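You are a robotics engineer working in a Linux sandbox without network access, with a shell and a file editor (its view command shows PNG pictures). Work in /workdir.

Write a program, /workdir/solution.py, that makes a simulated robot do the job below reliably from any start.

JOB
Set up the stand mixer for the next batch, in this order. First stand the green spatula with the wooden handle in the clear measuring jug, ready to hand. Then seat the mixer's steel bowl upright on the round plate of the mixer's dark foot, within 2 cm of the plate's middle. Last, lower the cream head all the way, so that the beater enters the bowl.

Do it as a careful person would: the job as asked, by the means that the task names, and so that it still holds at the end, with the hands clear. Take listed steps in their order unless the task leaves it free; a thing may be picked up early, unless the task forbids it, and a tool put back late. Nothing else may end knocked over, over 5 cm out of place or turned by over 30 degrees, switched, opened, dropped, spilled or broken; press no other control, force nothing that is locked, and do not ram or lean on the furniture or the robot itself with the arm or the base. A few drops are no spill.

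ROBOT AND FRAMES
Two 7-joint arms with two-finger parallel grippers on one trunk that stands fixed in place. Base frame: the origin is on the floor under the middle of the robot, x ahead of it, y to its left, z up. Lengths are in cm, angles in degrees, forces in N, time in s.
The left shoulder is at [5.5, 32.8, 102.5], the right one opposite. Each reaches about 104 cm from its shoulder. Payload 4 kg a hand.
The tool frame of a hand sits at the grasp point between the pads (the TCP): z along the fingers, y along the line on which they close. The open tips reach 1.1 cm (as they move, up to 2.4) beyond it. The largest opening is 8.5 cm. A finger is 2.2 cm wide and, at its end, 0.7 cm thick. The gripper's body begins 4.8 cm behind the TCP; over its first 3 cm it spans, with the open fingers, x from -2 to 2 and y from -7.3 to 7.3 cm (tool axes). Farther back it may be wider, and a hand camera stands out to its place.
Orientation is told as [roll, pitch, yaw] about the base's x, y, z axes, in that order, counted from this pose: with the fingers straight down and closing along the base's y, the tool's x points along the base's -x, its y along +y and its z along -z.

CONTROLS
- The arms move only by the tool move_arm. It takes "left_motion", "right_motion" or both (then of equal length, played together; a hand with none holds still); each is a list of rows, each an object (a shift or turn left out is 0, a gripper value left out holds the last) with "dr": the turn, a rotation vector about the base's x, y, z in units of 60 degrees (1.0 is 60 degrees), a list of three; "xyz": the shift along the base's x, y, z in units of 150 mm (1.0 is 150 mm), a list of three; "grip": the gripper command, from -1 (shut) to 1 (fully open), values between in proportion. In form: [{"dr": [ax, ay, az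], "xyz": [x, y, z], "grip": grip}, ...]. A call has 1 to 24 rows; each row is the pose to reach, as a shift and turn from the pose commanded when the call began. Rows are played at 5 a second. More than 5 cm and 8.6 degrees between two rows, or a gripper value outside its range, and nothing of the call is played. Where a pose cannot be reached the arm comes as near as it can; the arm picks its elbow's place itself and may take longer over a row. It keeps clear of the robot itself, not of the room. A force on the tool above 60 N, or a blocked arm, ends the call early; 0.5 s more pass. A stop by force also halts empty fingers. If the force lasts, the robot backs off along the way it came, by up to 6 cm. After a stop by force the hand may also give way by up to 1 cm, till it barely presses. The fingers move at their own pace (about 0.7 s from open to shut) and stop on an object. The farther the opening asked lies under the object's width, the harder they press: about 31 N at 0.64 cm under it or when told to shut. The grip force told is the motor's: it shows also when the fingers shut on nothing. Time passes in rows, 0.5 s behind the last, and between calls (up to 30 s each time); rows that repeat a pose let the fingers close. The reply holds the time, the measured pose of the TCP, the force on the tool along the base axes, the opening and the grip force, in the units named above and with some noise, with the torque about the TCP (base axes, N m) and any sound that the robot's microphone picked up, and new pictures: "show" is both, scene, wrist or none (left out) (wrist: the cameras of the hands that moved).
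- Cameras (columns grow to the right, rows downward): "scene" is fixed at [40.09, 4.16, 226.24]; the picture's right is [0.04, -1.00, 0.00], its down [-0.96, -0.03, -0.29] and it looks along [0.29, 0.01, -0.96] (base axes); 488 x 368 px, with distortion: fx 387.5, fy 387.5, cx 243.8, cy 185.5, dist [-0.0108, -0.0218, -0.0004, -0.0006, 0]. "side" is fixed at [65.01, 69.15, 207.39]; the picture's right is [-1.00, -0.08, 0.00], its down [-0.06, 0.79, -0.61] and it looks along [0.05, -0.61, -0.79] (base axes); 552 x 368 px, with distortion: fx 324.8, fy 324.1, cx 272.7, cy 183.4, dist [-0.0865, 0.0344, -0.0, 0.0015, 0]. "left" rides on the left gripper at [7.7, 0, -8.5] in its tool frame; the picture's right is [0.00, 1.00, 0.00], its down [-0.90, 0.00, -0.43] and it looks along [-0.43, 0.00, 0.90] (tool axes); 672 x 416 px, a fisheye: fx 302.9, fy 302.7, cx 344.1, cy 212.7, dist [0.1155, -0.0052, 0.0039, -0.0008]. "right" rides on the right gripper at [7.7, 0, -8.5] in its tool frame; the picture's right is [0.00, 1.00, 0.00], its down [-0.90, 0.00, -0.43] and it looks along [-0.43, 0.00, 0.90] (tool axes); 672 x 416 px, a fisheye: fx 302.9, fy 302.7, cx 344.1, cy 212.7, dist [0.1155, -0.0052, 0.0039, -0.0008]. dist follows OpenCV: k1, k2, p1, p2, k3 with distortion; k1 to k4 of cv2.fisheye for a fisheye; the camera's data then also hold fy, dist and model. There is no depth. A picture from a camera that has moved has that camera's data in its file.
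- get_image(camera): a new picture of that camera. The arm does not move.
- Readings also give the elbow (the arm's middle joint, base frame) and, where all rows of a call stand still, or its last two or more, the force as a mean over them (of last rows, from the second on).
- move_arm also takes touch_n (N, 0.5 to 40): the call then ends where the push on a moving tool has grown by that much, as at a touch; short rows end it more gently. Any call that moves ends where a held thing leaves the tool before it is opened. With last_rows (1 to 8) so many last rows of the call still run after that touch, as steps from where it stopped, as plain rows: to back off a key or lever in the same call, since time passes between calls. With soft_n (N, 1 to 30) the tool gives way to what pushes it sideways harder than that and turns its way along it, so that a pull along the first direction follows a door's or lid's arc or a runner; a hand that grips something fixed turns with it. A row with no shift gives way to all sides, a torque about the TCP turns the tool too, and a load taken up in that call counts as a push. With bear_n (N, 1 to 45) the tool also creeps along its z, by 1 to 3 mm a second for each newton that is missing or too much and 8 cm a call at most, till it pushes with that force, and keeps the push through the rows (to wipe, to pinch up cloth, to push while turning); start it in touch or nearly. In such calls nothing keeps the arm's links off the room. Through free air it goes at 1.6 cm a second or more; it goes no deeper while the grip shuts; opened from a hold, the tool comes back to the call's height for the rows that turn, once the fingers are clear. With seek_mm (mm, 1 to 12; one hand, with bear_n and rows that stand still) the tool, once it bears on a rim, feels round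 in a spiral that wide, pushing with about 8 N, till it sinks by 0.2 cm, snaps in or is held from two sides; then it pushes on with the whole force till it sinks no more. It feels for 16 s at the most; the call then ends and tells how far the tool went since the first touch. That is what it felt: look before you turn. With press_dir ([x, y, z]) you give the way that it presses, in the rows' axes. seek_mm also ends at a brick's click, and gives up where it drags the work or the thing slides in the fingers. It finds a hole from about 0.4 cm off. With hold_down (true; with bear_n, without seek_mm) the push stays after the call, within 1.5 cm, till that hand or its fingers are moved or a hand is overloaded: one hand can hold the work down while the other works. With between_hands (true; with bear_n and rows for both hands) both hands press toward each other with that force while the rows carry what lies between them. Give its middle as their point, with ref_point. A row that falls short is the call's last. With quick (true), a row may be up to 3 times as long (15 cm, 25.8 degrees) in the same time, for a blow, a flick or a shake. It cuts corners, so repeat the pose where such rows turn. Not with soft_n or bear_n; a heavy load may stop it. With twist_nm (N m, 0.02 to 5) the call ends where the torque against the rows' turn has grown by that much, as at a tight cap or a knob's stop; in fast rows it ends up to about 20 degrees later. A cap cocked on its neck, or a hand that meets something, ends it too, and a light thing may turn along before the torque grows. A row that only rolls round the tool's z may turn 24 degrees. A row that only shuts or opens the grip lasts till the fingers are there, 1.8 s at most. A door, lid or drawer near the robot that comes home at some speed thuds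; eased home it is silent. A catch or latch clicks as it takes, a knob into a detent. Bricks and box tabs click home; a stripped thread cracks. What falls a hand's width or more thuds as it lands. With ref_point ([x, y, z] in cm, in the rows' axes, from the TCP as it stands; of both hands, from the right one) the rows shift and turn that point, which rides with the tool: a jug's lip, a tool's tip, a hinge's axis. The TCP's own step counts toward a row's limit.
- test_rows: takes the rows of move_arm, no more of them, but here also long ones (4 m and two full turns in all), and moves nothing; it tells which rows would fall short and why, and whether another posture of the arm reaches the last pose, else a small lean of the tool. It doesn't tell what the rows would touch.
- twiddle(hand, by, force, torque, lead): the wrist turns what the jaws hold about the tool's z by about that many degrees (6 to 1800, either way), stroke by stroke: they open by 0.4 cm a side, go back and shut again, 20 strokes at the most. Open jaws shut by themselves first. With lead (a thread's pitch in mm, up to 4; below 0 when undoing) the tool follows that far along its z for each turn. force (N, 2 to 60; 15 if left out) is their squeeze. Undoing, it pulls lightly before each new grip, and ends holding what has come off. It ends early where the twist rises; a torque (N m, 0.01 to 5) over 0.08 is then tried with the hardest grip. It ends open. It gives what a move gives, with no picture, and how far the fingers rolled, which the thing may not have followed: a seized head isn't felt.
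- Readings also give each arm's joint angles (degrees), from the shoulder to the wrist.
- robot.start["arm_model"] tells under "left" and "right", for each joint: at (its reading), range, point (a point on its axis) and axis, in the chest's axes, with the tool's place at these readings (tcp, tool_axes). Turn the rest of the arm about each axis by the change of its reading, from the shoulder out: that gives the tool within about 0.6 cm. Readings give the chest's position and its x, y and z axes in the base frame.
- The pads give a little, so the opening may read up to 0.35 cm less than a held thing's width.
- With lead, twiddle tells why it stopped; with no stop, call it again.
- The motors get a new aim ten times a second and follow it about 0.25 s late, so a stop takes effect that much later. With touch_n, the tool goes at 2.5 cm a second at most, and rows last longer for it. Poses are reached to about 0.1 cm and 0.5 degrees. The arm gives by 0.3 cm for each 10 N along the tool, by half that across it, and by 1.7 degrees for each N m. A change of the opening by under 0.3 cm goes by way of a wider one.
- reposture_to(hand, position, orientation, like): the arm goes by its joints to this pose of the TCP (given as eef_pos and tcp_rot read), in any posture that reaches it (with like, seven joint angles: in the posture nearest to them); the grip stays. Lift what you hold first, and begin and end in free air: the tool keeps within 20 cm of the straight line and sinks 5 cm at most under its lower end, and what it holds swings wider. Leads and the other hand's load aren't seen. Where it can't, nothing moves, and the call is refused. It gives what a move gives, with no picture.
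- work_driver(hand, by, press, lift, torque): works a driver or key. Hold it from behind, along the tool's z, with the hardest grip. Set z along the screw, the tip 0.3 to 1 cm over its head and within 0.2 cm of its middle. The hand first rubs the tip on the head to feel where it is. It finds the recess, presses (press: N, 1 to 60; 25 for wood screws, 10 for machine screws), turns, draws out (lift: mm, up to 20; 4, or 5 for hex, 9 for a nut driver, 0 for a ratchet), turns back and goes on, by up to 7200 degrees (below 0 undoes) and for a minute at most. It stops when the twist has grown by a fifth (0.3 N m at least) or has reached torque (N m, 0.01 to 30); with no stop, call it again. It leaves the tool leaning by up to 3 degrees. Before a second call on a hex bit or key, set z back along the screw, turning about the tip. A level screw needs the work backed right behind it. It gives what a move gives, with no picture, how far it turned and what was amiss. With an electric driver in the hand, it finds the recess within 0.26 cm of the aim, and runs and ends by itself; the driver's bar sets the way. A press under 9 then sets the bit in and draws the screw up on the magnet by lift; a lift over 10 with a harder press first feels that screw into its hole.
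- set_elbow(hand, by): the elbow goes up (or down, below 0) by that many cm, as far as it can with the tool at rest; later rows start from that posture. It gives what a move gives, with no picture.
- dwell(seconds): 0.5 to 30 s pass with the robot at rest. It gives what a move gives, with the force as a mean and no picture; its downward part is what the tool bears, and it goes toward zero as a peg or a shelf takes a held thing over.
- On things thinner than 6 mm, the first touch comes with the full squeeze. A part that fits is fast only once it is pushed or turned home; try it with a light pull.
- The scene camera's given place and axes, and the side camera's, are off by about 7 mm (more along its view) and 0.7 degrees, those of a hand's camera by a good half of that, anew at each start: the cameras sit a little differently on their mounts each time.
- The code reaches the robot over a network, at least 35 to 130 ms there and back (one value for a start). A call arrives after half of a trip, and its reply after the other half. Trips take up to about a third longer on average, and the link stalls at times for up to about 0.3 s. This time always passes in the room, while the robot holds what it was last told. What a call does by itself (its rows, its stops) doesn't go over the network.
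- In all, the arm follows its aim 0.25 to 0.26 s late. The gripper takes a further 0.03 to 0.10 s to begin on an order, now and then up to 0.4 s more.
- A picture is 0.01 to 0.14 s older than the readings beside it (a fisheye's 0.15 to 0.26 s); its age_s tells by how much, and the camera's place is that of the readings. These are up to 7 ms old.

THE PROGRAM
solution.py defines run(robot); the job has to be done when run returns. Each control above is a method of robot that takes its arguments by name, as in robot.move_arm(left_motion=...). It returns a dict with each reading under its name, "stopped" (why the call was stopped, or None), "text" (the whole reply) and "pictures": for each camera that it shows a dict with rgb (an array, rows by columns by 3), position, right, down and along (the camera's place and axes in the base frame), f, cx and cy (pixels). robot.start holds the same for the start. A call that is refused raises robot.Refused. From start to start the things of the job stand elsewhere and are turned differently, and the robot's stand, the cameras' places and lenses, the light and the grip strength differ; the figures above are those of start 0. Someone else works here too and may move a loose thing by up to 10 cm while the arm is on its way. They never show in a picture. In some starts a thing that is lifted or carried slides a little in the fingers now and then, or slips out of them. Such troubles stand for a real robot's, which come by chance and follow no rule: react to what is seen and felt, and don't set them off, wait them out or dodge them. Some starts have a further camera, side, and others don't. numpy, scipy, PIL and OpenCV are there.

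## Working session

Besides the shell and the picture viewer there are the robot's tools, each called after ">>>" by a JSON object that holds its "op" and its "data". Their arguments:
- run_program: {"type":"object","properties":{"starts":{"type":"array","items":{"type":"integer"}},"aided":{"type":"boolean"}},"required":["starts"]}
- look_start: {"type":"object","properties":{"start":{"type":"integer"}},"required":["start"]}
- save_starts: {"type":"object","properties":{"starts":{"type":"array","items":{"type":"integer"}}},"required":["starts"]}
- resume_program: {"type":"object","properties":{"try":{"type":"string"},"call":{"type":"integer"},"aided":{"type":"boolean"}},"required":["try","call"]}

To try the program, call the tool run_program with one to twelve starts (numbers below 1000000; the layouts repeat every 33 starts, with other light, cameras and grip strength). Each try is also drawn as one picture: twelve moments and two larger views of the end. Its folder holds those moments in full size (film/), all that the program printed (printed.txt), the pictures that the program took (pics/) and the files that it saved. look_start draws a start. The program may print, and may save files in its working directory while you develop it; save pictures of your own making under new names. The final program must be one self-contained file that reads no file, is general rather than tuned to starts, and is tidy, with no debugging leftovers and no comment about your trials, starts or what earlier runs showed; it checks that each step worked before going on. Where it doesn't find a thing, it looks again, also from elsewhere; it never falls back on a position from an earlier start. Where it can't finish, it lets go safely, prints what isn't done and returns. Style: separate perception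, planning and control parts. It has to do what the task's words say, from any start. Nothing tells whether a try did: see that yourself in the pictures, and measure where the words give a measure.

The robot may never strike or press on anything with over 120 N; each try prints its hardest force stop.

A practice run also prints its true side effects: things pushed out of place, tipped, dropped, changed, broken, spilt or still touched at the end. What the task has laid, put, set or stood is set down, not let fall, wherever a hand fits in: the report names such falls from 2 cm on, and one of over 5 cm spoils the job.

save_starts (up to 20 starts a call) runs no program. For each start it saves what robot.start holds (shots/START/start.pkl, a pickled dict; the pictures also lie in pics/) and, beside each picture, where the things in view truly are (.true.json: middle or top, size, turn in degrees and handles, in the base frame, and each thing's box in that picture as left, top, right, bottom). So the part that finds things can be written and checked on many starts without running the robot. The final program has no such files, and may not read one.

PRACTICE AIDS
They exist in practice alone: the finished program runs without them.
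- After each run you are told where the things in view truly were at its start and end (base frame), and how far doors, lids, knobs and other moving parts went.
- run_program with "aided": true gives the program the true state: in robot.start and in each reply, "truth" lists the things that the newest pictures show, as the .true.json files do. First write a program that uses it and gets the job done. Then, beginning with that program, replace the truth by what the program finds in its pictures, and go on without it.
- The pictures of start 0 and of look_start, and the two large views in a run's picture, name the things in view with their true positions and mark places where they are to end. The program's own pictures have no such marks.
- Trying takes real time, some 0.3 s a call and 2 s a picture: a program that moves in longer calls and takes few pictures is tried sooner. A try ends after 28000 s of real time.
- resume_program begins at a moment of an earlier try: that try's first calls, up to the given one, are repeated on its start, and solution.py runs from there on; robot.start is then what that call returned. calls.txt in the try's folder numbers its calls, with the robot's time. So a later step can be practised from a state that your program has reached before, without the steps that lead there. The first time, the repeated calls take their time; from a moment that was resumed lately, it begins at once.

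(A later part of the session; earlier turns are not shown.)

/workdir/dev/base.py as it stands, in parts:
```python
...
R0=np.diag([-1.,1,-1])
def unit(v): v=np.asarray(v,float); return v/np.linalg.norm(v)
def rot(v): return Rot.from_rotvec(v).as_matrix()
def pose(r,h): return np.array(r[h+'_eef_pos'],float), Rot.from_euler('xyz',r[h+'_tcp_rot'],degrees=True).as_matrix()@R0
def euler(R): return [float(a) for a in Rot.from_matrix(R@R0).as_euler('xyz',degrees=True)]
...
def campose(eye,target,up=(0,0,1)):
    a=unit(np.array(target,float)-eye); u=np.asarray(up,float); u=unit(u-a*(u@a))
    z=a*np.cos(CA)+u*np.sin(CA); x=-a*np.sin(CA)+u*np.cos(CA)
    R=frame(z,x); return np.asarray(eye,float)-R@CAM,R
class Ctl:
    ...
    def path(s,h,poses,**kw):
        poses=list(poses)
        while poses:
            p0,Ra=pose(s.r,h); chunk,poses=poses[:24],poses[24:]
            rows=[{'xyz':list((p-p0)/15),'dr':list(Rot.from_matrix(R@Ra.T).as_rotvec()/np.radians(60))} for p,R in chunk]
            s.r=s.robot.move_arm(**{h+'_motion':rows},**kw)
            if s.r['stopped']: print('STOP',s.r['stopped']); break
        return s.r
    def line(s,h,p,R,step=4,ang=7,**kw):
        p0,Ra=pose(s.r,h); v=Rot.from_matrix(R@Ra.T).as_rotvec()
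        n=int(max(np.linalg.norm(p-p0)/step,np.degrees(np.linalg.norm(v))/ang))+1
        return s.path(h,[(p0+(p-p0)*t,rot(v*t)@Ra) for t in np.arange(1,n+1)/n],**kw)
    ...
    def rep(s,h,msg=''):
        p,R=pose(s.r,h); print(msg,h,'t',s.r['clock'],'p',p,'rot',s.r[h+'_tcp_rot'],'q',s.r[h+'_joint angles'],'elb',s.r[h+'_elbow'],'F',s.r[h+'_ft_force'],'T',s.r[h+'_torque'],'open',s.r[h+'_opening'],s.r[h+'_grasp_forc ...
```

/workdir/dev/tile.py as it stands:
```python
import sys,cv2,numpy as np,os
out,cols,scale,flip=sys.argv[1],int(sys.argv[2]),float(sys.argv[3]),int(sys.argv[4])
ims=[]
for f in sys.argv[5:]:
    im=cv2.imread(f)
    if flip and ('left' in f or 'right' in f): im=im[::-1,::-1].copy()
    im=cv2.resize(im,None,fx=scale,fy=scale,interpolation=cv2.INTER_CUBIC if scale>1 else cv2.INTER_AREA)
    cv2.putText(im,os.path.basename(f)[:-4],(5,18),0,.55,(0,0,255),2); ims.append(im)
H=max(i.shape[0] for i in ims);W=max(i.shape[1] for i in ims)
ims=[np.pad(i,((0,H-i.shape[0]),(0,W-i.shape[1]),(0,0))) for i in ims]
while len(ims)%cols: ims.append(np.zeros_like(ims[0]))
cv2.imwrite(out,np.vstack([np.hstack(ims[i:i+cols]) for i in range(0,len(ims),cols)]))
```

View /workdir/dev/t.png

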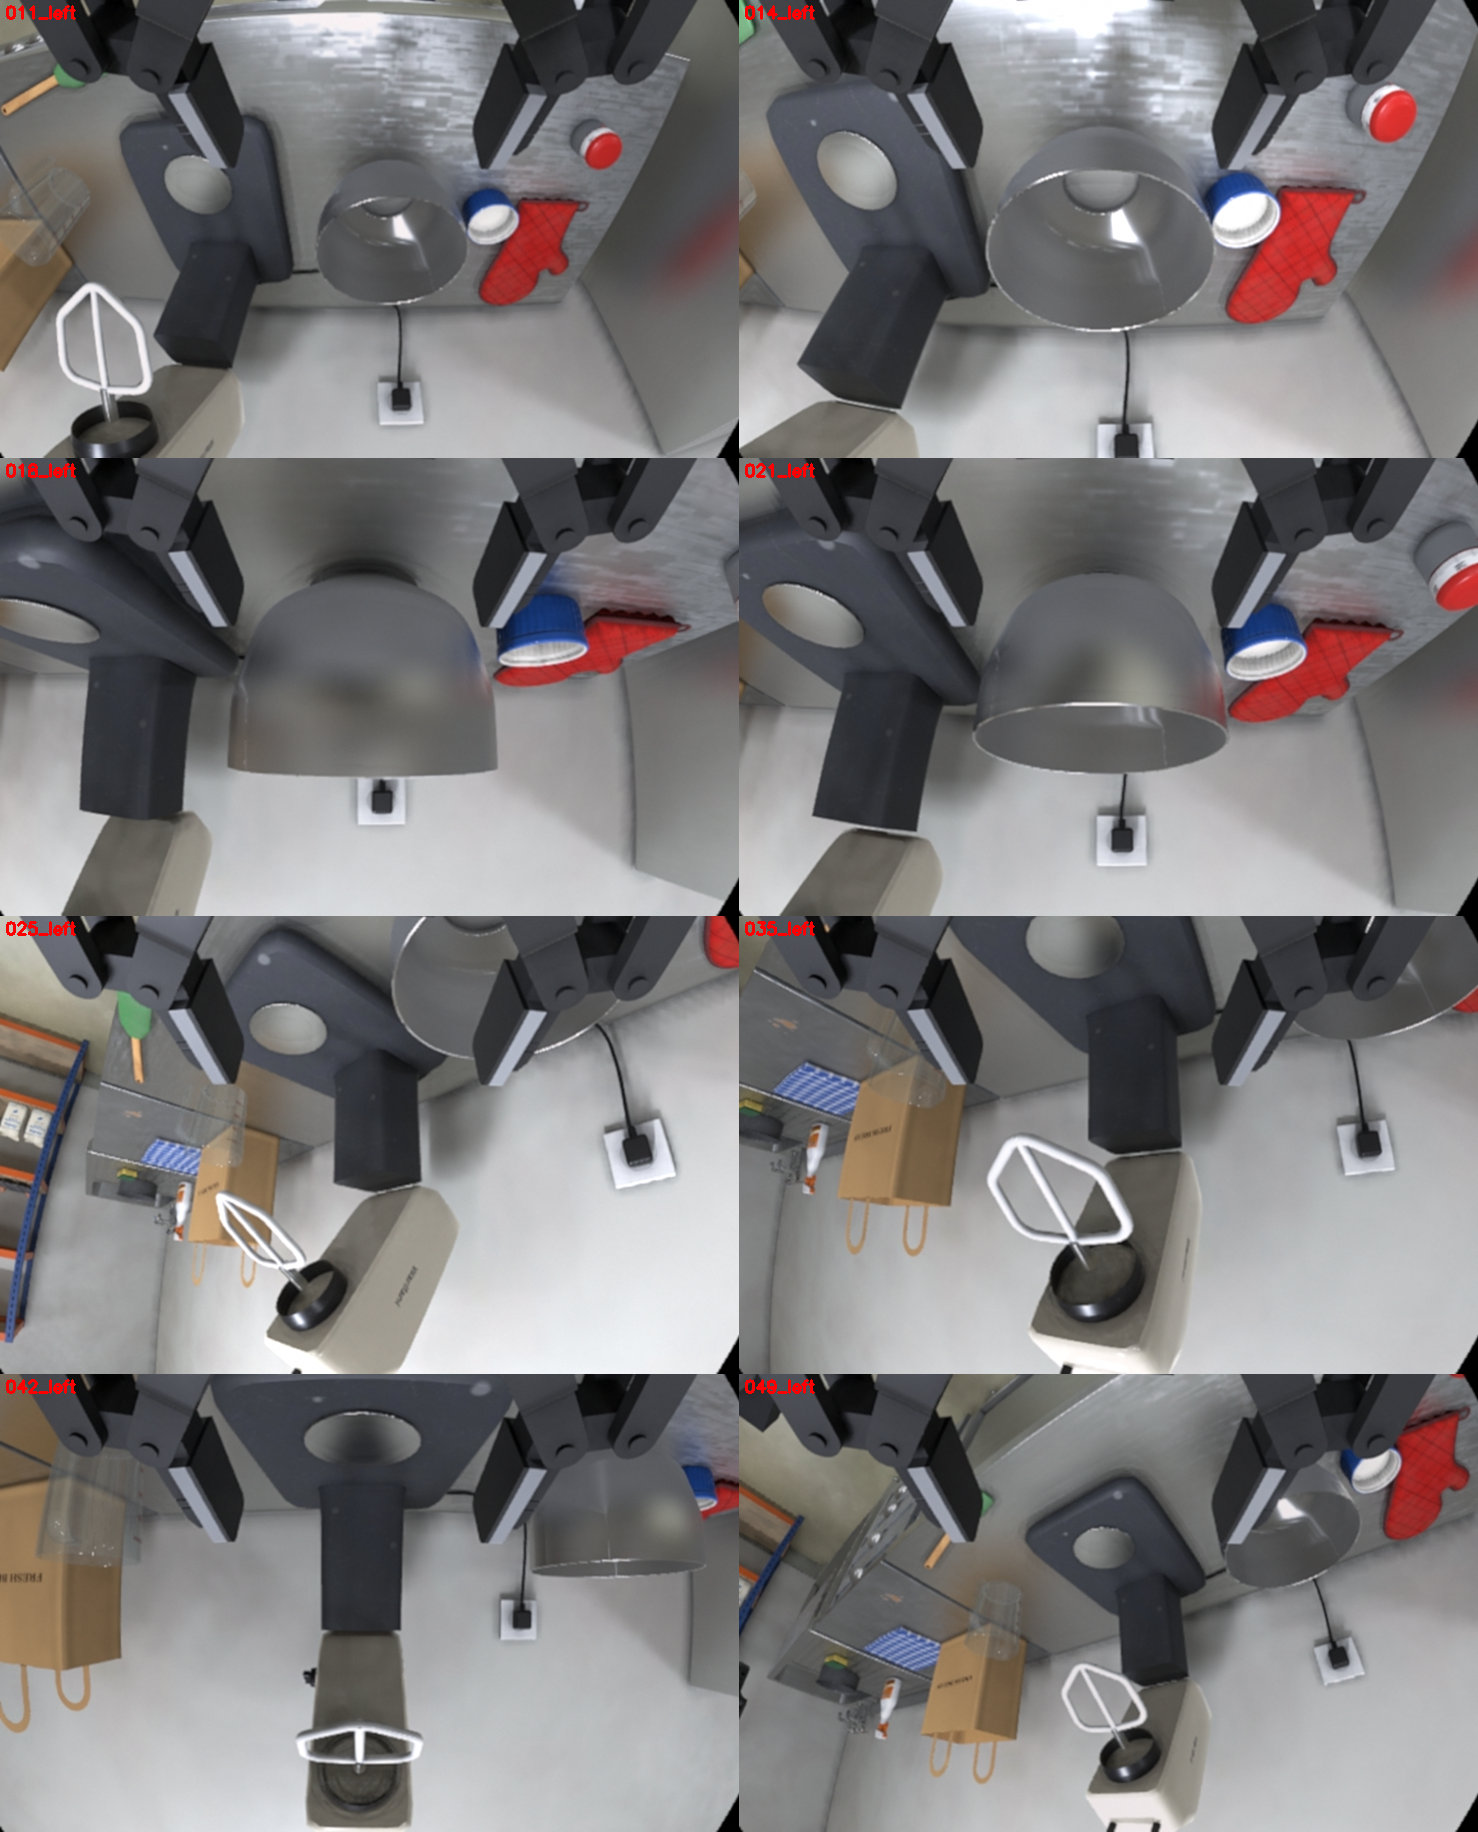

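```bash
cd /workdir; cat > dev/k1.py <<'E'
import sys; sys.path.insert(0,'dev')
from base import *
import re
d=pickle.load(open('shots/0/start.pkl','rb'))
def fk(m,q):
    R=np.eye(3);t=np.zeros(3);P=[];A=[]
    for i in range(7):
        a=unit(m['axis'][i]);p=np.array(m['point'][i])
        P.append(R@p+t);A.append(R@a)
        Ri=rot(a*np.radians(q[i]-m['at'][i])); t=R@(p-Ri@p)+t; R=R@Ri
    return R@m['tcp']+t+[0,0,102.48],R@np.array(m['tool_axes']).T,np.array(P)+[0,0,102.48],np.array(A)
for h in('left','right'):
    m=d['arm_model'][h]
    p,R,P,A=fk(m,np.zeros(7)); print(np.round(P,2),np.round(A,3),p,R.round(3),sep='\n')
L=[]
for l in open('runs/003_start0/printed.txt'):
    mm=re.search(r'(left|right) t \S+ p \[(.*?)\] rot (\[.*?\]) q (\[.*?\]) elb (\[.*?\])',l)
    if mm:
        h=mm[1];p=np.array(mm[2].split(),float);R=Rot.from_euler('xyz',eval(mm[3]),degrees=True).as_matrix()@R0;q=np.array(eval(mm[4]))
        pp,RR,P,A=fk(d['arm_model'][h],q); print(h,(pp-p).round(2),np.degrees(Rot.from_matrix(RR@R.T).magnitude()).round(2),(P[3]-eval(mm[5])).round(2)); 
        if h=='left':L.append((p,R,q))
m=d['arm_model']['left']
def track(q,p,R):
    p0,Ra,_,_=fk(m,q);v=Rot.from_matrix(R@Ra.T).as_rotvec()
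    for t in np.linspace(0,1,60)[1:]:
        for it in range(2):
            pp,RR,P,A=fk(m,q)
            J=np.vstack([np.cross(A,(pp-P)/100).T,A.T]);e=np.r_[(p0+(p-p0)*t-pp)/100,Rot.from_matrix(rot(v*t)@Ra@RR.T).as_rotvec()]
            q=q+np.degrees(J.T@np.linalg.solve(J@J.T+1e-5*np.eye(6),e))
    return q
prev=np.array(d['left_joint angles'])
for p,R,q in L:
    print(track(prev,p,R).round(0),q.round(0)); prev=q
E
python dev/k1.py
```

```text
[[  6.    33.    89.64]
 [  6.    33.53 102.48]
 [  6.    34.18 123.52]
 [  6.01  33.54 144.56]
 [  6.    32.9  165.4 ]
 [  6.01  32.89 175.99]
 [  6.01  32.87 192.73]]
[[ 0.  0. -1.]
 [-0.  1.  0.]
 [ 0. -0.  1.]
 [ 0.  1. -0.]
 [-0.  0.  1.]
 [-0.  1. -0.]
 [ 0.  0.  1.]]
[  6.00874996  32.86244672 206.93820328]
[[-1.  0.  0.]
 [-0. -1.  0.]
 [ 0.  0.  1.]]
[[  6.   -33.    89.64]
 [  6.   -33.54 102.48]
 [  6.   -34.18 123.51]
 [  6.01 -33.55 144.56]
 [  6.01 -32.9  165.4 ]
 [  6.01 -32.89 176.  ]
 [  6.02 -32.86 192.75]]
[[ 0.  0.  1.]
 [-0.  1.  0.]
 [-0. -0. -1.]
 [ 0.  1.  0.]
 [ 0. -0. -1.]
 [ 0.  1. -0.]
 [ 0. -0. -1.]]
[  6.01475794 -32.8542834  206.94780134]
[[-1. -0. -0.]
 [ 0. -1.  0.]
 [-0.  0.  1.]]
left [0.   0.01 0.02] 0.07 [ 0.13 -0.23  0.04]
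left [ 0.01  0.03 -0.03] 0.08 [-0.19 -0.01  0.19]
right [-0.02  0.02  0.01] 0.07 [-0.17  0.13  0.27]
right [ 0.   -0.    0.03] 0.12 [ 0.03  0.   -0.14]
left [-0.01 -0.    0.06] 0.06 [-0.12  0.12 -0.  ]
left [0.01 0.03 0.09] 0.11 [-0.1  -0.2   0.17]
left [-0.03  0.02 -0.04] 0.09 [-0.27 -0.14 -0.31]
left [ 0.01 -0.02 -0.02] 0.11 [ 0.14 -0.11  0.21]
left [0.   0.02 0.05] 0.04 [-0.41  0.14 -0.16]
left [ 0.01  0.01 -0.02] 0.05 [-0.26  0.1  -0.06]
left [-0.01 -0.    0.01] 0.09 [-0.26  0.1  -0.06]
left [-0.   -0.04 -0.05] 0.13 [ 0.08  0.21 -0.26]
left [-0.02 -0.02 -0.03] 0.04 [ 0.01  0.   -0.04]
left [ 0.02 -0.02 -0.05] 0.1 [-0.17 -0.16  0.12]
left [-0.01  0.05 -0.04] 0.12 [-0.12 -0.25  0.14]
left [-0.03 -0.01 -0.03] 0.15 [ 0.09 -0.02  0.25]
right [ 0.03 -0.01  0.03] 0.11 [-0.01  0.2   0.02]
right [-0.02 -0.02  0.03] 0.04 [-0.26 -0.17  0.08]
right [-0.    0.01  0.  ] 0.06 [ 0.17 -0.16 -0.16]
right [ 0.02 -0.02  0.02] 0.09 [ 0.17 -0.07  0.01]
right [-0.04 -0.01  0.01] 0.1 [ 0.26 -0.14 -0.02]
right [-0.01 -0.03 -0.01] 0.05 [-0.3  -0.14  0.26]
right [-0.01 -0.01  0.01] 0.04 [-0.11 -0.01 -0.16]
right [-0.01  0.02 -0.  ] 0.05 [0.11 0.11 0.26]
right [-0.   -0.01  0.02] 0.07 [-0.01  0.36  0.13]
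[-120.  -15.  -90.   65.  -16.  114. -157.] [-120.  -14.  -90.   65.  -16.  114. -157.]
[-139.   -6. -126.   65.   -5.  112.   11.] [-140.   -6. -127.   65.   -5.  112.   11.]
[-151.   14. -161.  116.   46.   16.  -45.] [-148.   15. -158.  116.   49.   17.  -48.]
[-131.  -12. -115.  116.   67.  -19.  -70.] [-146.   -8. -134.  116.   61.  -15.  -60.]
[-157.  -70. -143.  132.  -16. -113.  -39.] [-154.  -72. -138.  132.  -18. -111.  -44.]
[-147.  -51. -123.  140.   10.  -90.  -41.] [-145.  -53. -119.  140.   10.  -91.  -45.]
[-174.  -47. -116.  100.   54. -119.  -62.] [-175.  -46. -119.  100.   56. -117.  -61.]
[-176.  -46. -119.   99.   56. -117.  -61.] [-176.  -46. -119.   99.   56. -117.  -61.]
[-176.  -46. -119.   99.   56. -117.  -61.] [-176.  -46. -119.   99.   56. -117.  -61.]
[-131.  -35. -116.  129.   25.  -86.  -43.] [-131.  -36. -115.  129.   25.  -86.  -44.]
[ -78.  -49. -103.  124.  -47.  -43.   -9.] [-78. -80. -72. 124.  10. -24. -86.]
[ -86. -122.  -75.  118.  -21.  -13. -100.] [ -86. -118.  -79.  118.  -36.  -15.  -83.]
[-67. -28. -82.  90.  23.  21. -52.] [ -76.  -12. -114.   90. -110.  -38.   95.]
[ -83.   65. -142.  127.  -92.  -41.  131.] [ -87.   62. -139.  127.  -94.  -34.  132.]
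```

```bash
cd /workdir; mkdir -p src; cat > dev/kin0.py <<'E'
TOP=90.0
def norm(v): return np.linalg.norm(v,axis=-1)
def skew(a): return np.array([[0,-a[2],a[1]],[a[2],0,-a[0]],[-a[1],a[0],0]])
class Arm:
    def __init__(s,start,h):
        m=start['arm_model'][h]; o=np.array(start['chest position']); C=np.array(start['chest axes'])
        s.at=np.radians(m['at']); s.lo,s.hi=np.radians(m['range']).T
        s.point=o+np.array(m['point'])@C; s.axis=np.array([unit(a) for a in np.array(m['axis'])@C])
        s.tcp=o+np.array(m['tcp'])@C; s.tool=Rot.from_matrix((np.array(m['tool_axes'])@C).T).as_matrix()
        s.K=np.array([skew(a) for a in s.axis]); s.KK=s.K@s.K
    def fk(s,q):
        d=q-s.at; n=len(q); R=np.broadcast_to(np.eye(3),(n,3,3)); t=np.zeros((n,3)); P=np.empty((n,7,3)); A=np.empty((n,7,3))
        for i in range(7):
            P[:,i]=R@s.point[i]+t; A[:,i]=R@s.axis[i]
            R=R@(np.eye(3)+np.sin(d[:,i,None,None])*s.K[i]+(1-np.cos(d[:,i,None,None]))*s.KK[i]); t=P[:,i]-R@s.point[i]
        return R@s.tcp+t,R@s.tool,P,A
    def ik(s,q,p,R,n=40):
        for i in range(n):
            pp,RR,P,A=s.fk(q)
            J=np.concatenate([np.cross(A,(pp[:,None]-P)/100),A*.3],2)
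            e=np.c_[(p-pp)/100,.3*Rot.from_matrix(R@RR.transpose(0,2,1)).as_rotvec()]
            dq=(J@np.linalg.solve(J.transpose(0,2,1)@J+2e-4*np.eye(6),e[...,None]))[...,0]
            q=np.clip(q+dq/np.maximum(1,np.abs(dq).max(1,keepdims=True)/.5),s.lo+.1,s.hi-.1)
        return q,norm(e)*100
    def spheres(s,q):
        p,R,P,A=s.fk(q)
        t=np.linspace(0,1,6)[None,:,None]
        up=P[:,1,None]*(1-t)+P[:,3,None]*t; fo=P[:,3,None]*(1-t)+P[:,5,None]*t
        tool=p[:,None]+TOOL[:,:3]@R.transpose(0,2,1)
        return np.concatenate([up[:,2:],fo[:,1:],tool],1),np.r_[[6]*4,[5.5]*5,TOOL[:,3]]
TOOL=np.array([[0,0,-26,5],[0,0,-21,5],[0,0,-16,5],[0,0,-10,4.5],[7.7,0,-10,3.5],[6,0,-16,4],[0,5,-6,2.8],[0,-5,-6,2.8],[0,4.6,-.5,1.8],[0,-4.6,-.5,1.8]])
def box(c,half,R=np.eye(3)):
    def f(x):
        d=np.abs((x-c)@R)-half; return norm(np.maximum(d,0))+np.minimum(d.max(-1),0)
    return f
def clear(arm,obs,q):
    x,r=arm.spheres(q); d=x[...,2]-TOP
    for o in obs: d=np.minimum(d,o(x))
    own=(norm(x[:,9:,None]-np.stack([arm.point[0],arm.point[1],arm.point[1]+[0,0,5]])[None,None])-7-r[9:,None]).min((1,2))
    return np.minimum((d-r).min(1),own)
def edge_ok(arm,obs,a,b,m):
    n=int(np.abs(b-a).max()/.04)+2
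    return clear(arm,obs,np.linspace(a,b,n)).min()>m
rng=np.random.default_rng(0)
def rrt(arm,obs,a,b,m=2):
    m=min(m,clear(arm,obs,np.array([a,b])).min()-.1)
    if edge_ok(arm,obs,a,b,m): return [a,b]
    for k in range(1,30):
        V=(a+b)/2+rng.normal(size=(60,7))*.08*k; V=np.clip(V,arm.lo+.1,arm.hi-.1); V=V[clear(arm,obs,V)>m]
        for v in V[np.argsort(norm(V-a)+norm(V-b))]:
            if edge_ok(arm,obs,a,v,m) and edge_ok(arm,obs,v,b,m): return [a,v,b]
def goto(c,h,obs,p,R,m=2):
    arm=Arm(c.robot.start,h); q0=np.radians(c.q(h))
    q,e=arm.ik(np.r_[q0[None],q0+rng.normal(size=(60,7))*.6,rng.uniform(arm.lo,arm.hi,(100,7))],p,R)
    o='left' if h=='right' else 'right'; ox,orr=Arm(c.robot.start,o).spheres(np.radians(c.q(o))[None])
    obs=obs+[lambda x:(norm(x[...,None,:]-ox[0])-orr).min(-1)]
    q=q[(e<.05)&(clear(arm,obs,q)>m)]
    if not len(q): print('no ik',p.round()); return False
    el=arm.fk(q)[2][:,3,2]
    for g in q[np.argsort(norm(q-q0)+np.maximum(125-el,0)*.1)][:3]:
        path=rrt(arm,obs,q0,g,m)
        if path is None: continue
        for a,b in zip(path,path[1:]):
            n=int(np.abs(b-a).max()/np.radians(60))+1
            for w in np.linspace(a,b,n+1)[1:]:
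                pp,RR,_,_=arm.fk(w[None]); t0=c.r['clock']; qa=c.q(h)
                try: c.r=c.robot.reposture_to(hand=h,position=list(pp[0]),orientation=euler(RR[0]),like=list(np.degrees(w)))
                except c.robot.Refused as ex: print('REFUSED',ex,np.degrees(w).round(),qa); return False
                print('  hop %.0f deg dt %.1f'%(np.abs(np.degrees(w)-qa).max(),c.r['clock']-t0),'qerr',(c.q(h)-np.degrees(w)).round(1),'perr %.2f'%norm(pose(c.r,h)[0]-pp[0]),c.r['stopped'])
        return True
    print('no path'); return False
E
cat > dev/ex2.py <<'E'
def run(robot):
    c=Ctl(robot)
    obs=[box(np.array([86,5,115.]),np.array([22,10,27.])),box(np.array([85,5,92.]),np.array([18,13,3.])),box(np.array([83,34,97.]),np.array([11,11,8.])),box(np.array([80,-26,97.]),np.array([8,8,8.])),
         box(np.array([95,-62,110.]),np.array([14,18,22.])),box(np.array([125,0,110.]),np.array([13,200,200.])),box(np.array([80,120,110.]),np.array([45,40,100.])),box(np.array([-18,0,130.]),np.array([12,12,45.]))]
    views={'right':[((50,-30,135),(80,-20,95)),((60,-26,125),(80,-26,95)),((70,-26,122),(80,-26,90)),((55,-26,108),(80,-26,97)),((64,-32,114),(80,-26,97)),((58,-19,118),(60,-18.5,90)),((48,-19,108),(60,-18.5,90)),((66,-34,128),(85,5,115)),((76,-32,135),(86,5,122)),((55,-20,150),(85,5,130)),((52,5,150),(83,5,135)),((40,-30,135),(83,0,100))],
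    'left':[((60,40,135),(85,5,118)),((76,42,132),(86,5,120)),((78,34,145),(84,5,134)),((60,25,150),(83,5,135)),((66,52,122),(88,34,98)),((40,20,135),(45,-30,128)),((55,0,140),(42,-30,132)),((45,30,125),(45,-30,128))]}
    for h in views:
        for e,t in views[h]:
            p,R=campose(np.array(e,float),t)
            if goto(c,h,obs,p,R):
                c.rep(h,'view %s'%(e,))
                r=robot.get_image(camera=h)
E
cat dev/base.py dev/kin0.py dev/ex2.py > solution.py
```

```text
(no output)
```

>>> {"op": "run_program", "data": {"starts": [0], "aided": true}}

```text
start 0: the program ran to its end; ended at 82 s after 43 calls; force stops 0; side effects: none; picture: runs/004_start0/film.png
truly, at the start (base frame, cm): silicone spatula middle [59.8, -18.5, 90.6], turned 102.0 degrees; jug top [79.9, -25.9, 90.4], turned 155.0 degrees; mixer bowl middle [83.3, 34.3, 97.5], turned 0.0 degrees; stand mixer middle [84.7, 5.0, 101.2], turned -90.0 degrees; stand mixer head middle [94.3, 5.0, 126.2], turned to 50.0 degrees (shut 0.0, open 50.0)
truly, at the end (base frame, cm): silicone spatula middle [59.8, -18.5, 90.6], turned 102.0 degrees; jug top [79.9, -25.9, 90.4], turned 155.0 degrees; mixer bowl middle [83.3, 34.3, 97.5], turned 0.0 degrees; stand mixer middle [84.7, 5.0, 101.2], turned -90.0 degrees; stand mixer head middle [94.3, 5.0, 126.2], turned to 50.0 degrees (shut 0.0, open 50.0); stand mixer beater middle [77.3, 5.0, 122.4], turned to 0.0 degrees (shut 0.0, open 180.0); measuring jug middle [78.6, -25.3, 97.2], turned 155.0 degrees
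truly, parts that move: stand mixer head turns from 0 (shut) to 50 (open) degrees: 50 at the start, 50 to 50 on the way, 50 at the end; stand mixer beater turns from 0 (shut) to 180 (open) degrees: 0 at the start, 0 to 0 on the way, 0 at the end; stand mixer speed dial turns from 0 (shut) to 120 (open) degrees: 0 at the start, 0 to 0 on the way, 0 at the end; dial turns from 0 (shut) to 355 (open) degrees: 0 at the start, 0 to 0 on the way, 0 at the end
ne
  hop 31 deg dt 2.4 qerr [-0.5  0.5 -1.7  0.   2.8 -0.8 -1.9] perr 0.04 None
view (52, 5, 150) right t 50.8 p [ 60.46   4.99 142.21] rot [54.7, 89.8, -125.6] q [-85.3, -30.9, -108.3, 70.3, -132.8, -31.4, 105.5] elb [2.74, -10.93, 138.8] F [0.6, 0.0, -0.1] T [-0.01, 0.01, -0.02] open 8.54 0.0
  hop 27 deg dt 2.4 qerr [ 3.  -0.7  3.5 -0.  -1.4  0.5  0.8] perr 0.03 None
  hop 57 deg dt 3.3 qerr [ 2.   1.6 -0.8  0.1  4.3 -2.7 -3.8] perr 0.05 None
view (40, -30, 135) right t 56.5 p [ 45.97 -25.85 126.18] rot [0.3, 81.9, -144.8] q [-98.4, 54.1, -133.0, 127.4, -103.0, -16.9, 139.2] elb [-0.7, -65.96, 127.34] F [0.3, 0.2, 0.4] T [-0.05, 0.0, -0.02] open 8.54 0.0
  hop 47 deg dt 3.5 qerr [-0.1  1.  -1.6 -0.2  2.3  1.  -2. ] perr 0.04 None
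  hop 48 deg dt 3.1 qerr [ 0.2 -0.6  0.9  0.2 -4.2 -0.6  3.7] perr 0.08 None
  hop 50 deg dt 3.2 qerr [ 0.7 -2.3  3.7  0.3 -3.9 -2.4  2.2] perr 0.07 None
view (60, 40, 135) left t 66.3 p [ 65.25  32.63 127.85] rot [-177.9, 86.1, -52.2] q [-67.6, 46.3, -69.5, 86.5, 118.7, -51.1, -70.9] elb [16.53, 60.91, 131.99] F [0.0, 0.1, 0.5] T [0.0, 0.01, -0.04] open 8.53 0.1
  hop 39 deg dt 3.1 qerr [  7.5  -7.   29.7   1.  -25.  -11.6   4.1] perr 0.05 None
  hop 40 deg dt 2.4 qerr [  1.1  -2.1  30.9   2.1 -30.5  -2.2   1.6] perr 0.08 None
view (76, 42, 132) left t 71.8 p [ 78.51  32.78 125.52] rot [-179.7, 81.6, -74.6] q [-25.6, 71.4, -13.9, 9.9, 93.8, -96.5, -100.1] elb [41.72, 50.76, 116.02] F [0.6, -0.6, 0.3] T [-0.02, -0.01, 0.02] open 8.53 0.1
no ik [ 80.  25. 138.]
no ik [ 66.  19. 142.]
  hop 35 deg dt 3.0 qerr [ 0.5  0.   1.5  0.  -1.3 -0.7  0.4] perr 0.06 None
  hop 35 deg dt 2.3 qerr [ 0.7 -0.1  1.3  0.3 -0.7 -0.4  0.4] perr 0.03 None
view (66, 52, 122) left t 77.1 p [ 70.86  48.05 112.42] rot [-0.7, 75.4, 140.2] q [-37.6, 38.4, 3.0, 80.5, 96.3, -74.4, -63.4] elb [26.65, 49.47, 135.65] F [0.8, -0.5, -0.3] T [0.0, 0.02, 0.06] open 8.53 0.0
  hop 40 deg dt 2.8 qerr [-0.6  0.  -0.7 -0.   0.2  0.3  0. ] perr 0.05 None
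view (40, 20, 135) left t 79.9 p [ 41.    9.6 130.2] rot [-179.9, 72.5, -84.2] q [-26.5, 15.7, -19.2, 120.2, 82.8, -100.3, -46.0] elb [15.89, 38.27, 143.14] F [0.5, 0.5, -0.5] T [0.01, 0.04, 0.0] open 8.53 0.1
no ik [ 51.  -9. 134.]
  hop 25 deg dt 2.2 qerr [-0.6  0.2 -0.8 -0.2  0.3  0.6 -0. ] perr 0.08 None
view (45, 30, 125) left t 82.1 p [ 45.06  18.91 122.23] rot [-179.6, 61.8, -89.6] q [-33.3, 41.1, -21.0, 112.4, 96.4, -110.7, -33.3] elb [28.73, 48.42, 134.36] F [0.3, 0.6, -1.2] T [0.02, 0.01, 0.02] open 8.53 0.0
```

```bash
cd /workdir; cut -c1-200 runs/004_start0/printed.txt | head -40; cd runs/004_start0/pics; ls *.png; python ../../../dev/tile.py ../../../dev/t.png 2 1.1 0 $(ls 0[0-9][0-9]_right.png | tail -n +2 | head -8)
```

```text
  hop 55 deg dt 3.7 qerr [ 2.2  0.3  1.7 -0.3  0.4  0.6 -0.6] perr 0.04 None
  hop 56 deg dt 3.6 qerr [ 0.1 -0.2  0.  -0.  -0.   0.1 -0.1] perr 0.05 None
view (50, -30, 135) right t 7.3 p [ 54.05 -28.63 124.34] rot [0.3, 63.7, -161.4] q [-92.9, 35.8, -125.7, 111.1, 61.1, 33.6, -37.0] elb [3.03, -57.09, 136.8] F [0.6, 0.1, -0.7] T [-0.02, 0.04, -0.01] o
  hop 46 deg dt 2.9 qerr [ 6.  -0.8  6.6 -0.2 -8.7 -0.3  8. ] perr 0.04 None
view (60, -26, 125) right t 10.2 p [ 63.4  -26.   114.03] rot [0.3, 59.3, -180.0] q [-132.5, -7.5, -136.9, 111.4, 21.7, 4.4, -28.4] elb [8.88, -27.55, 143.95] F [-0.2, -1.4, 1.3] T [0.03, 0.05, -0.01]
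  hop 29 deg dt 3.0 qerr [ 6.9 -1.1  9.8 -0.2 -7.6  0.4  5.7] perr 0.04 None
view (70, -26, 122) right t 13.2 p [ 70.16 -26.   110.5 ] rot [0.1, 43.0, 179.9] q [-154.2, -20.6, -152.1, 87.5, -13.8, 31.4, 5.7] elb [18.95, -24.86, 141.91] F [0.4, -0.1, 0.0] T [0.02, 0.0, -0.04] o
  hop 36 deg dt 3.0 qerr [-0.5  0.  -0.9  0.1 -6.7 -0.2  6.8] perr 0.09 None
  hop 36 deg dt 2.6 qerr [-0.   0.   0.1  0.   0.4  0.1 -0.1] perr 0.05 None
  hop 53 deg dt 3.3 qerr [ 5.1 -2.1  7.2 -0.1 -0.1  1.2 -5.9] perr 0.04 None
view (55, -26, 108) right t 22.1 p [ 63.7  -25.98 100.56] rot [179.5, 88.1, -0.3] q [-145.8, -52.1, -146.5, 138.0, -11.5, -91.4, -26.3] elb [32.72, -12.95, 128.06] F [0.0, 0.7, -0.1] T [0.02, -0.01, 0
no ik [ 69. -30. 104.]
  hop 38 deg dt 3.1 qerr [ 3.6 -1.2  5.  -0.1  1.9  0.9 -4.1] perr 0.06 None
  hop 37 deg dt 2.6 qerr [ 2.6 -0.8  3.3  0.   4.3 -0.2 -5.3] perr 0.02 None
  hop 58 deg dt 3.6 qerr [ 6.2 -0.6  7.2 -0.3 -2.3  0.5  2.1] perr 0.05 None
view (58, -19, 118) right t 31.4 p [ 55.55 -19.6  106.81] rot [0.2, 29.6, -165.8] q [-144.3, -10.1, -151.7, 99.9, -10.7, 42.1, 11.3] elb [10.94, -27.19, 143.96] F [0.4, -0.7, 0.3] T [-0.02, 0.0, 0.0] 
no ik [ 51. -19.  97.]
  hop 53 deg dt 3.7 qerr [ 1.3  1.1 -0.2 -0.   1.9 -0.7 -1.3] perr 0.03 None
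REFUSED it found no way there; nothing moved [-51.  58. -62.  79. -62.  55. 117.] [ -96.3   24.9 -107.3   89.6  -34.6   47.9   63.1]
  hop 35 deg dt 3.4 qerr [  5.9  -9.9  27.3   0.3 -23.9  11.7   8.6] perr 0.06 None
  hop 30 deg dt 2.3 qerr [ 0.   0.  -0.1 -0.1  0.2 -0.1  0.1] perr 0.04 None
view (76, -32, 135) right t 40.8 p [ 78.47 -22.95 128.35] rot [178.4, 83.3, 73.2] q [-27.2, 64.6, -52.9, 29.6, -49.2, 78.1, 85.5] elb [39.14, -50.83, 121.23] F [-0.1, -0.2, 0.8] T [0.01, 0.0, 0.02] op
  hop 31 deg dt 2.3 qerr [-0.2  0.1 -0.5  0.1  0.2 -0.3  0.3] perr 0.01 None
  hop 31 deg dt 2.2 qerr [ 0.1 -0.1  0.  -0.1  0.5 -0.3 -0.4] perr 0.06 None
view (55, -20, 150) right t 45.3 p [ 61.39 -14.73 142.02] rot [1.2, 88.1, -139.2] q [-44.1, 1.8, -42.3, 91.5, -89.2, 41.3, 92.3] elb [6.06, -34.03, 144.47] F [0.5, 0.0, 0.3] T [0.01, 0.01, -0.02] open
  hop 40 deg dt 3.1 qerr [-0.1  0.  -0.2 -0.2  5.4 -0.2 -5.3] perr 0.06 None
  hop 31 deg dt 2.4 qerr [-0.5  0.5 -1.7  0.   2.8 -0.8 -1.9] perr 0.04 None
view (52, 5, 150) right t 50.8 p [ 60.46   4.99 142.21] rot [54.7, 89.8, -125.6] q [-85.3, -30.9, -108.3, 70.3, -132.8, -31.4, 105.5] elb [2.74, -10.93, 138.8] F [0.6, 0.0, -0.1] T [-0.01, 0.01, -0.02
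  hop 27 deg dt 2.4 qerr [ 3.  -0.7  3.5 -0.  -1.4  0.5  0.8] perr 0.03 None
  hop 57 deg dt 3.3 qerr [ 2.   1.6 -0.8  0.1  4.3 -2.7 -3.8] perr 0.05 None
view (40, -30, 135) right t 56.5 p [ 45.97 -25.85 126.18] rot [0.3, 81.9, -144.8] q [-98.4, 54.1, -133.0, 127.4, -103.0, -16.9, 139.2] elb [-0.7, -65.96, 127.34] F [0.3, 0.2, 0.4] T [-0.05, 0.0, -0.02
  hop 47 deg dt 3.5 qerr [-0.1  1.  -1.6 -0.2  2.3  1.  -2. ] perr 0.04 None
  hop 48 deg dt 3.1 qerr [ 0.2 -0.6  0.9  0.2 -4.2 -0.6  3.7] perr 0.08 None
  hop 50 deg dt 3.2 qerr [ 0.7 -2.3  3.7  0.3 -3.9 -2.4  2.2] perr 0.07 None
view (60, 40, 135) left t 66.3 p [ 65.25  32.63 127.85] rot [-177.9, 86.1, -52.2] q [-67.6, 46.3, -69.5, 86.5, 118.7, -51.1, -70.9] elb [16.53, 60.91, 131.99] F [0.0, 0.1, 0.5] T [0.0, 0.01, -0.04] op
  hop 39 deg dt 3.1 qerr [  7.5  -7.   29.7   1.  -25.  -11.6   4.1] perr 0.05 None
  hop 40 deg dt 2.4 qerr [  1.1  -2.1  30.9   2.1 -30.5  -2.2   1.6] perr 0.08 None
view (76, 42, 132) left t 71.8 p [ 78.51  32.78 125.52] rot [-179.7, 81.6, -74.6] q [-25.6, 71.4, -13.9, 9.9, 93.8, -96.5, -100.1] elb [41.72, 50.76, 116.02] F [0.6, -0.6, 0.3] T [-0.02, -0.01, 0.02] 
no ik [ 80.  25. 138.]
no ik [ 66.  19. 142.]
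000_left.png
000_right.png
000_scene.png
000_side.png
004_right.png
006_right.png
009_right.png
014_right.png
020_right.png
026_right.png
030_right.png
034_right.png
038_right.png
043_left.png
047_left.png
051_left.png
054_left.png
056_left.png
```

View /workdir/dev/t.png

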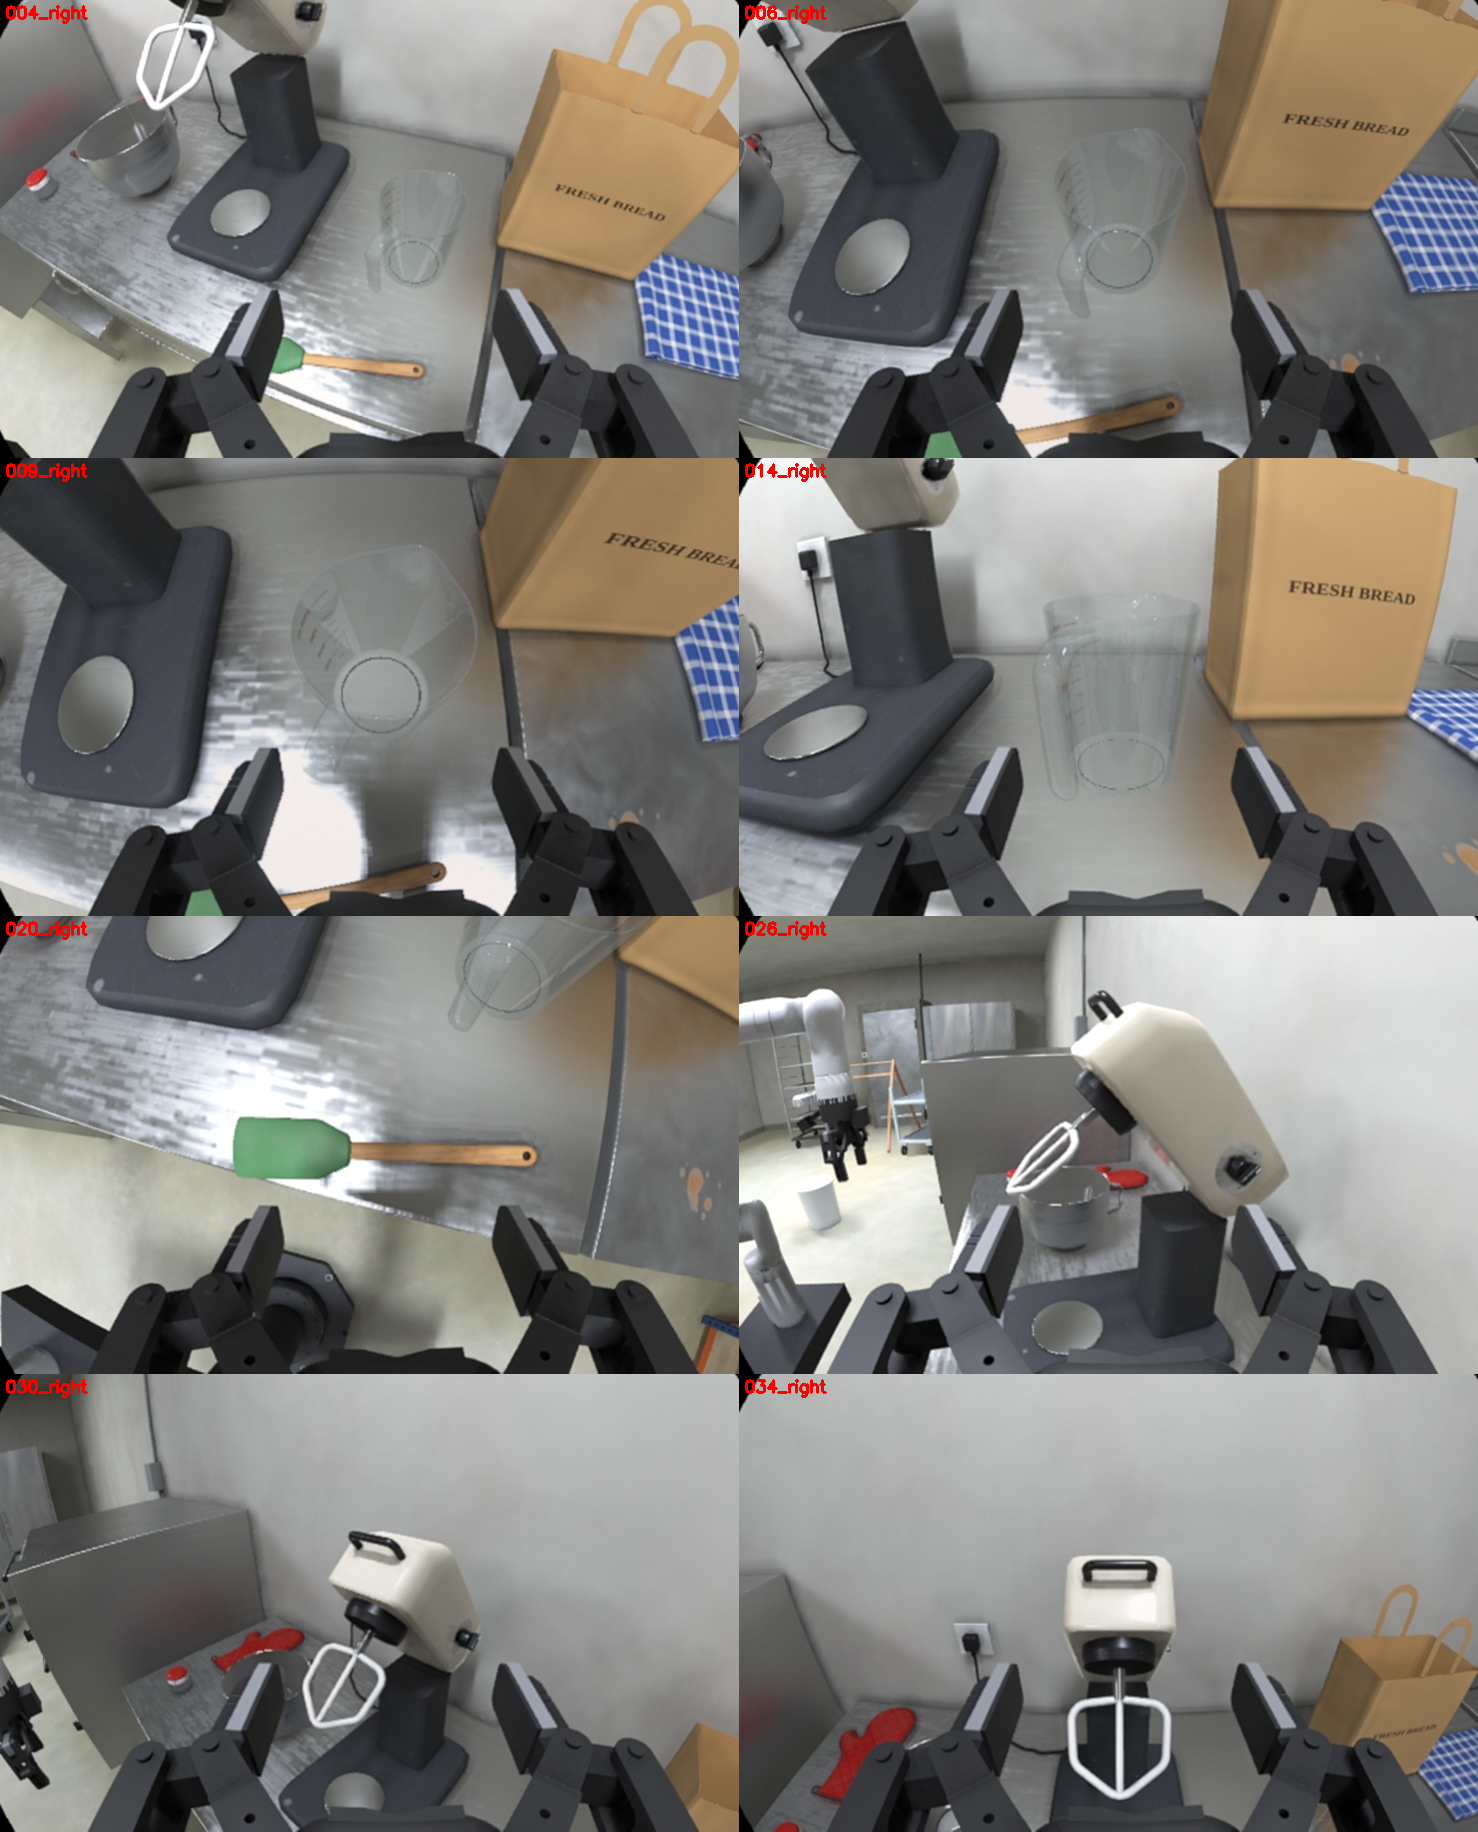

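```bash
cd /workdir; cat > dev/cam.py <<'E'
import numpy as np,cv2,json
def load(f):
    d=json.load(open(f[:-4]+'.json')); d['rgb']=cv2.imread(f)[:,:,::-1].copy(); return d
def proj(d,X):
    M=np.array([d['right'],d['down'],d['along']]); c=(np.asarray(X,float)-d['position'])@M.T
    k=d['dist']
    if d['model']=='fisheye':
        r=np.hypot(c[...,0],c[...,1])+1e-9; t=np.arctan2(r,c[...,2]); t2=t*t
        s=t*(1+t2*(k[0]+t2*(k[1]+t2*(k[2]+t2*k[3]))))/r; x,y=c[...,0]*s,c[...,1]*s
    else:
        x,y=c[...,0]/c[...,2],c[...,1]/c[...,2]; r=x*x+y*y; s=1+r*(k[0]+r*(k[1]+r*k[4]))
        x,y=x*s+2*k[2]*x*y+k[3]*(r+2*x*x),y*s+k[2]*(r+2*y*y)+2*k[3]*x*y
    return np.stack([d['f']*x+d['cx'],d['fy']*y+d['cy']],-1)
def rect(d,o,u,v,ur,vr,s=20,step=2,title=''):
    U,V=np.meshgrid(np.arange(ur[0],ur[1],1/s),np.arange(vr[1],vr[0],-1/s))
    X=np.array(o,float)+U[...,None]*np.array(u)+V[...,None]*np.array(v)
    m=proj(d,X).astype(np.float32); im=cv2.remap(d['rgb'][:,:,::-1].copy(),m[...,0],m[...,1],cv2.INTER_CUBIC)
    ov=im.copy()
    for a in range(int(np.ceil(ur[0]/step))*step,int(ur[1])+1,step):
        x=int((a-ur[0])*s); cv2.line(ov,(x,0),(x,im.shape[0]),(0,255,255),1); cv2.putText(im,str(a),(x+1,12),0,.38,(0,0,255),1);cv2.putText(ov,str(a),(x+1,12),0,.38,(0,0,255),1)
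    for a in range(int(np.ceil(vr[0]/step))*step,int(vr[1])+1,step):
        y=int((vr[1]-a)*s); cv2.line(ov,(0,y),(im.shape[1],y),(0,255,255),1); cv2.putText(im,str(a),(1,y-2),0,.38,(0,0,255),1);cv2.putText(ov,str(a),(1,y-2),0,.38,(0,0,255),1)
    return cv2.addWeighted(im,.7,ov,.3,0)
def grid(ims,cols):
    H=max(i.shape[0] for i in ims);W=max(i.shape[1] for i in ims)
    ims=[np.pad(i,((0,H-i.shape[0]+2),(0,W-i.shape[1]+2),(0,0))) for i in ims]
    while len(ims)%cols: ims.append(np.zeros_like(ims[0]))
    return np.vstack([np.hstack(ims[i:i+cols]) for i in range(0,len(ims),cols)])
E
cat > dev/g1.py <<'E'
import sys; sys.path.insert(0,'dev')
from cam import *
P='runs/004_start0/pics/';Q='runs/003_start0/pics/'
a=np.radians(50); f=np.array([-np.cos(a),0,np.sin(a)]); u=np.array([np.sin(a),0,np.cos(a)]); piv=np.array([98.2,5,113.2])
ims=[rect(load(P+'026_right.png'),piv,f,u,(-10,34),(-20,18),17),
rect(load(P+'047_left.png'),piv,f,u,(-10,34),(-20,18),17),
rect(load(P+'026_right.png'),piv+[0,-6.5,0],f,u,(-10,34),(-20,18),17),
rect(load(P+'034_right.png'),piv+20.2*f,[0,1,0],u,(-22,22),(-20,18),17)]
cv2.imwrite('dev/t.png',grid(ims,2))
E
python dev/g1.py
```

```text
(no output)
```

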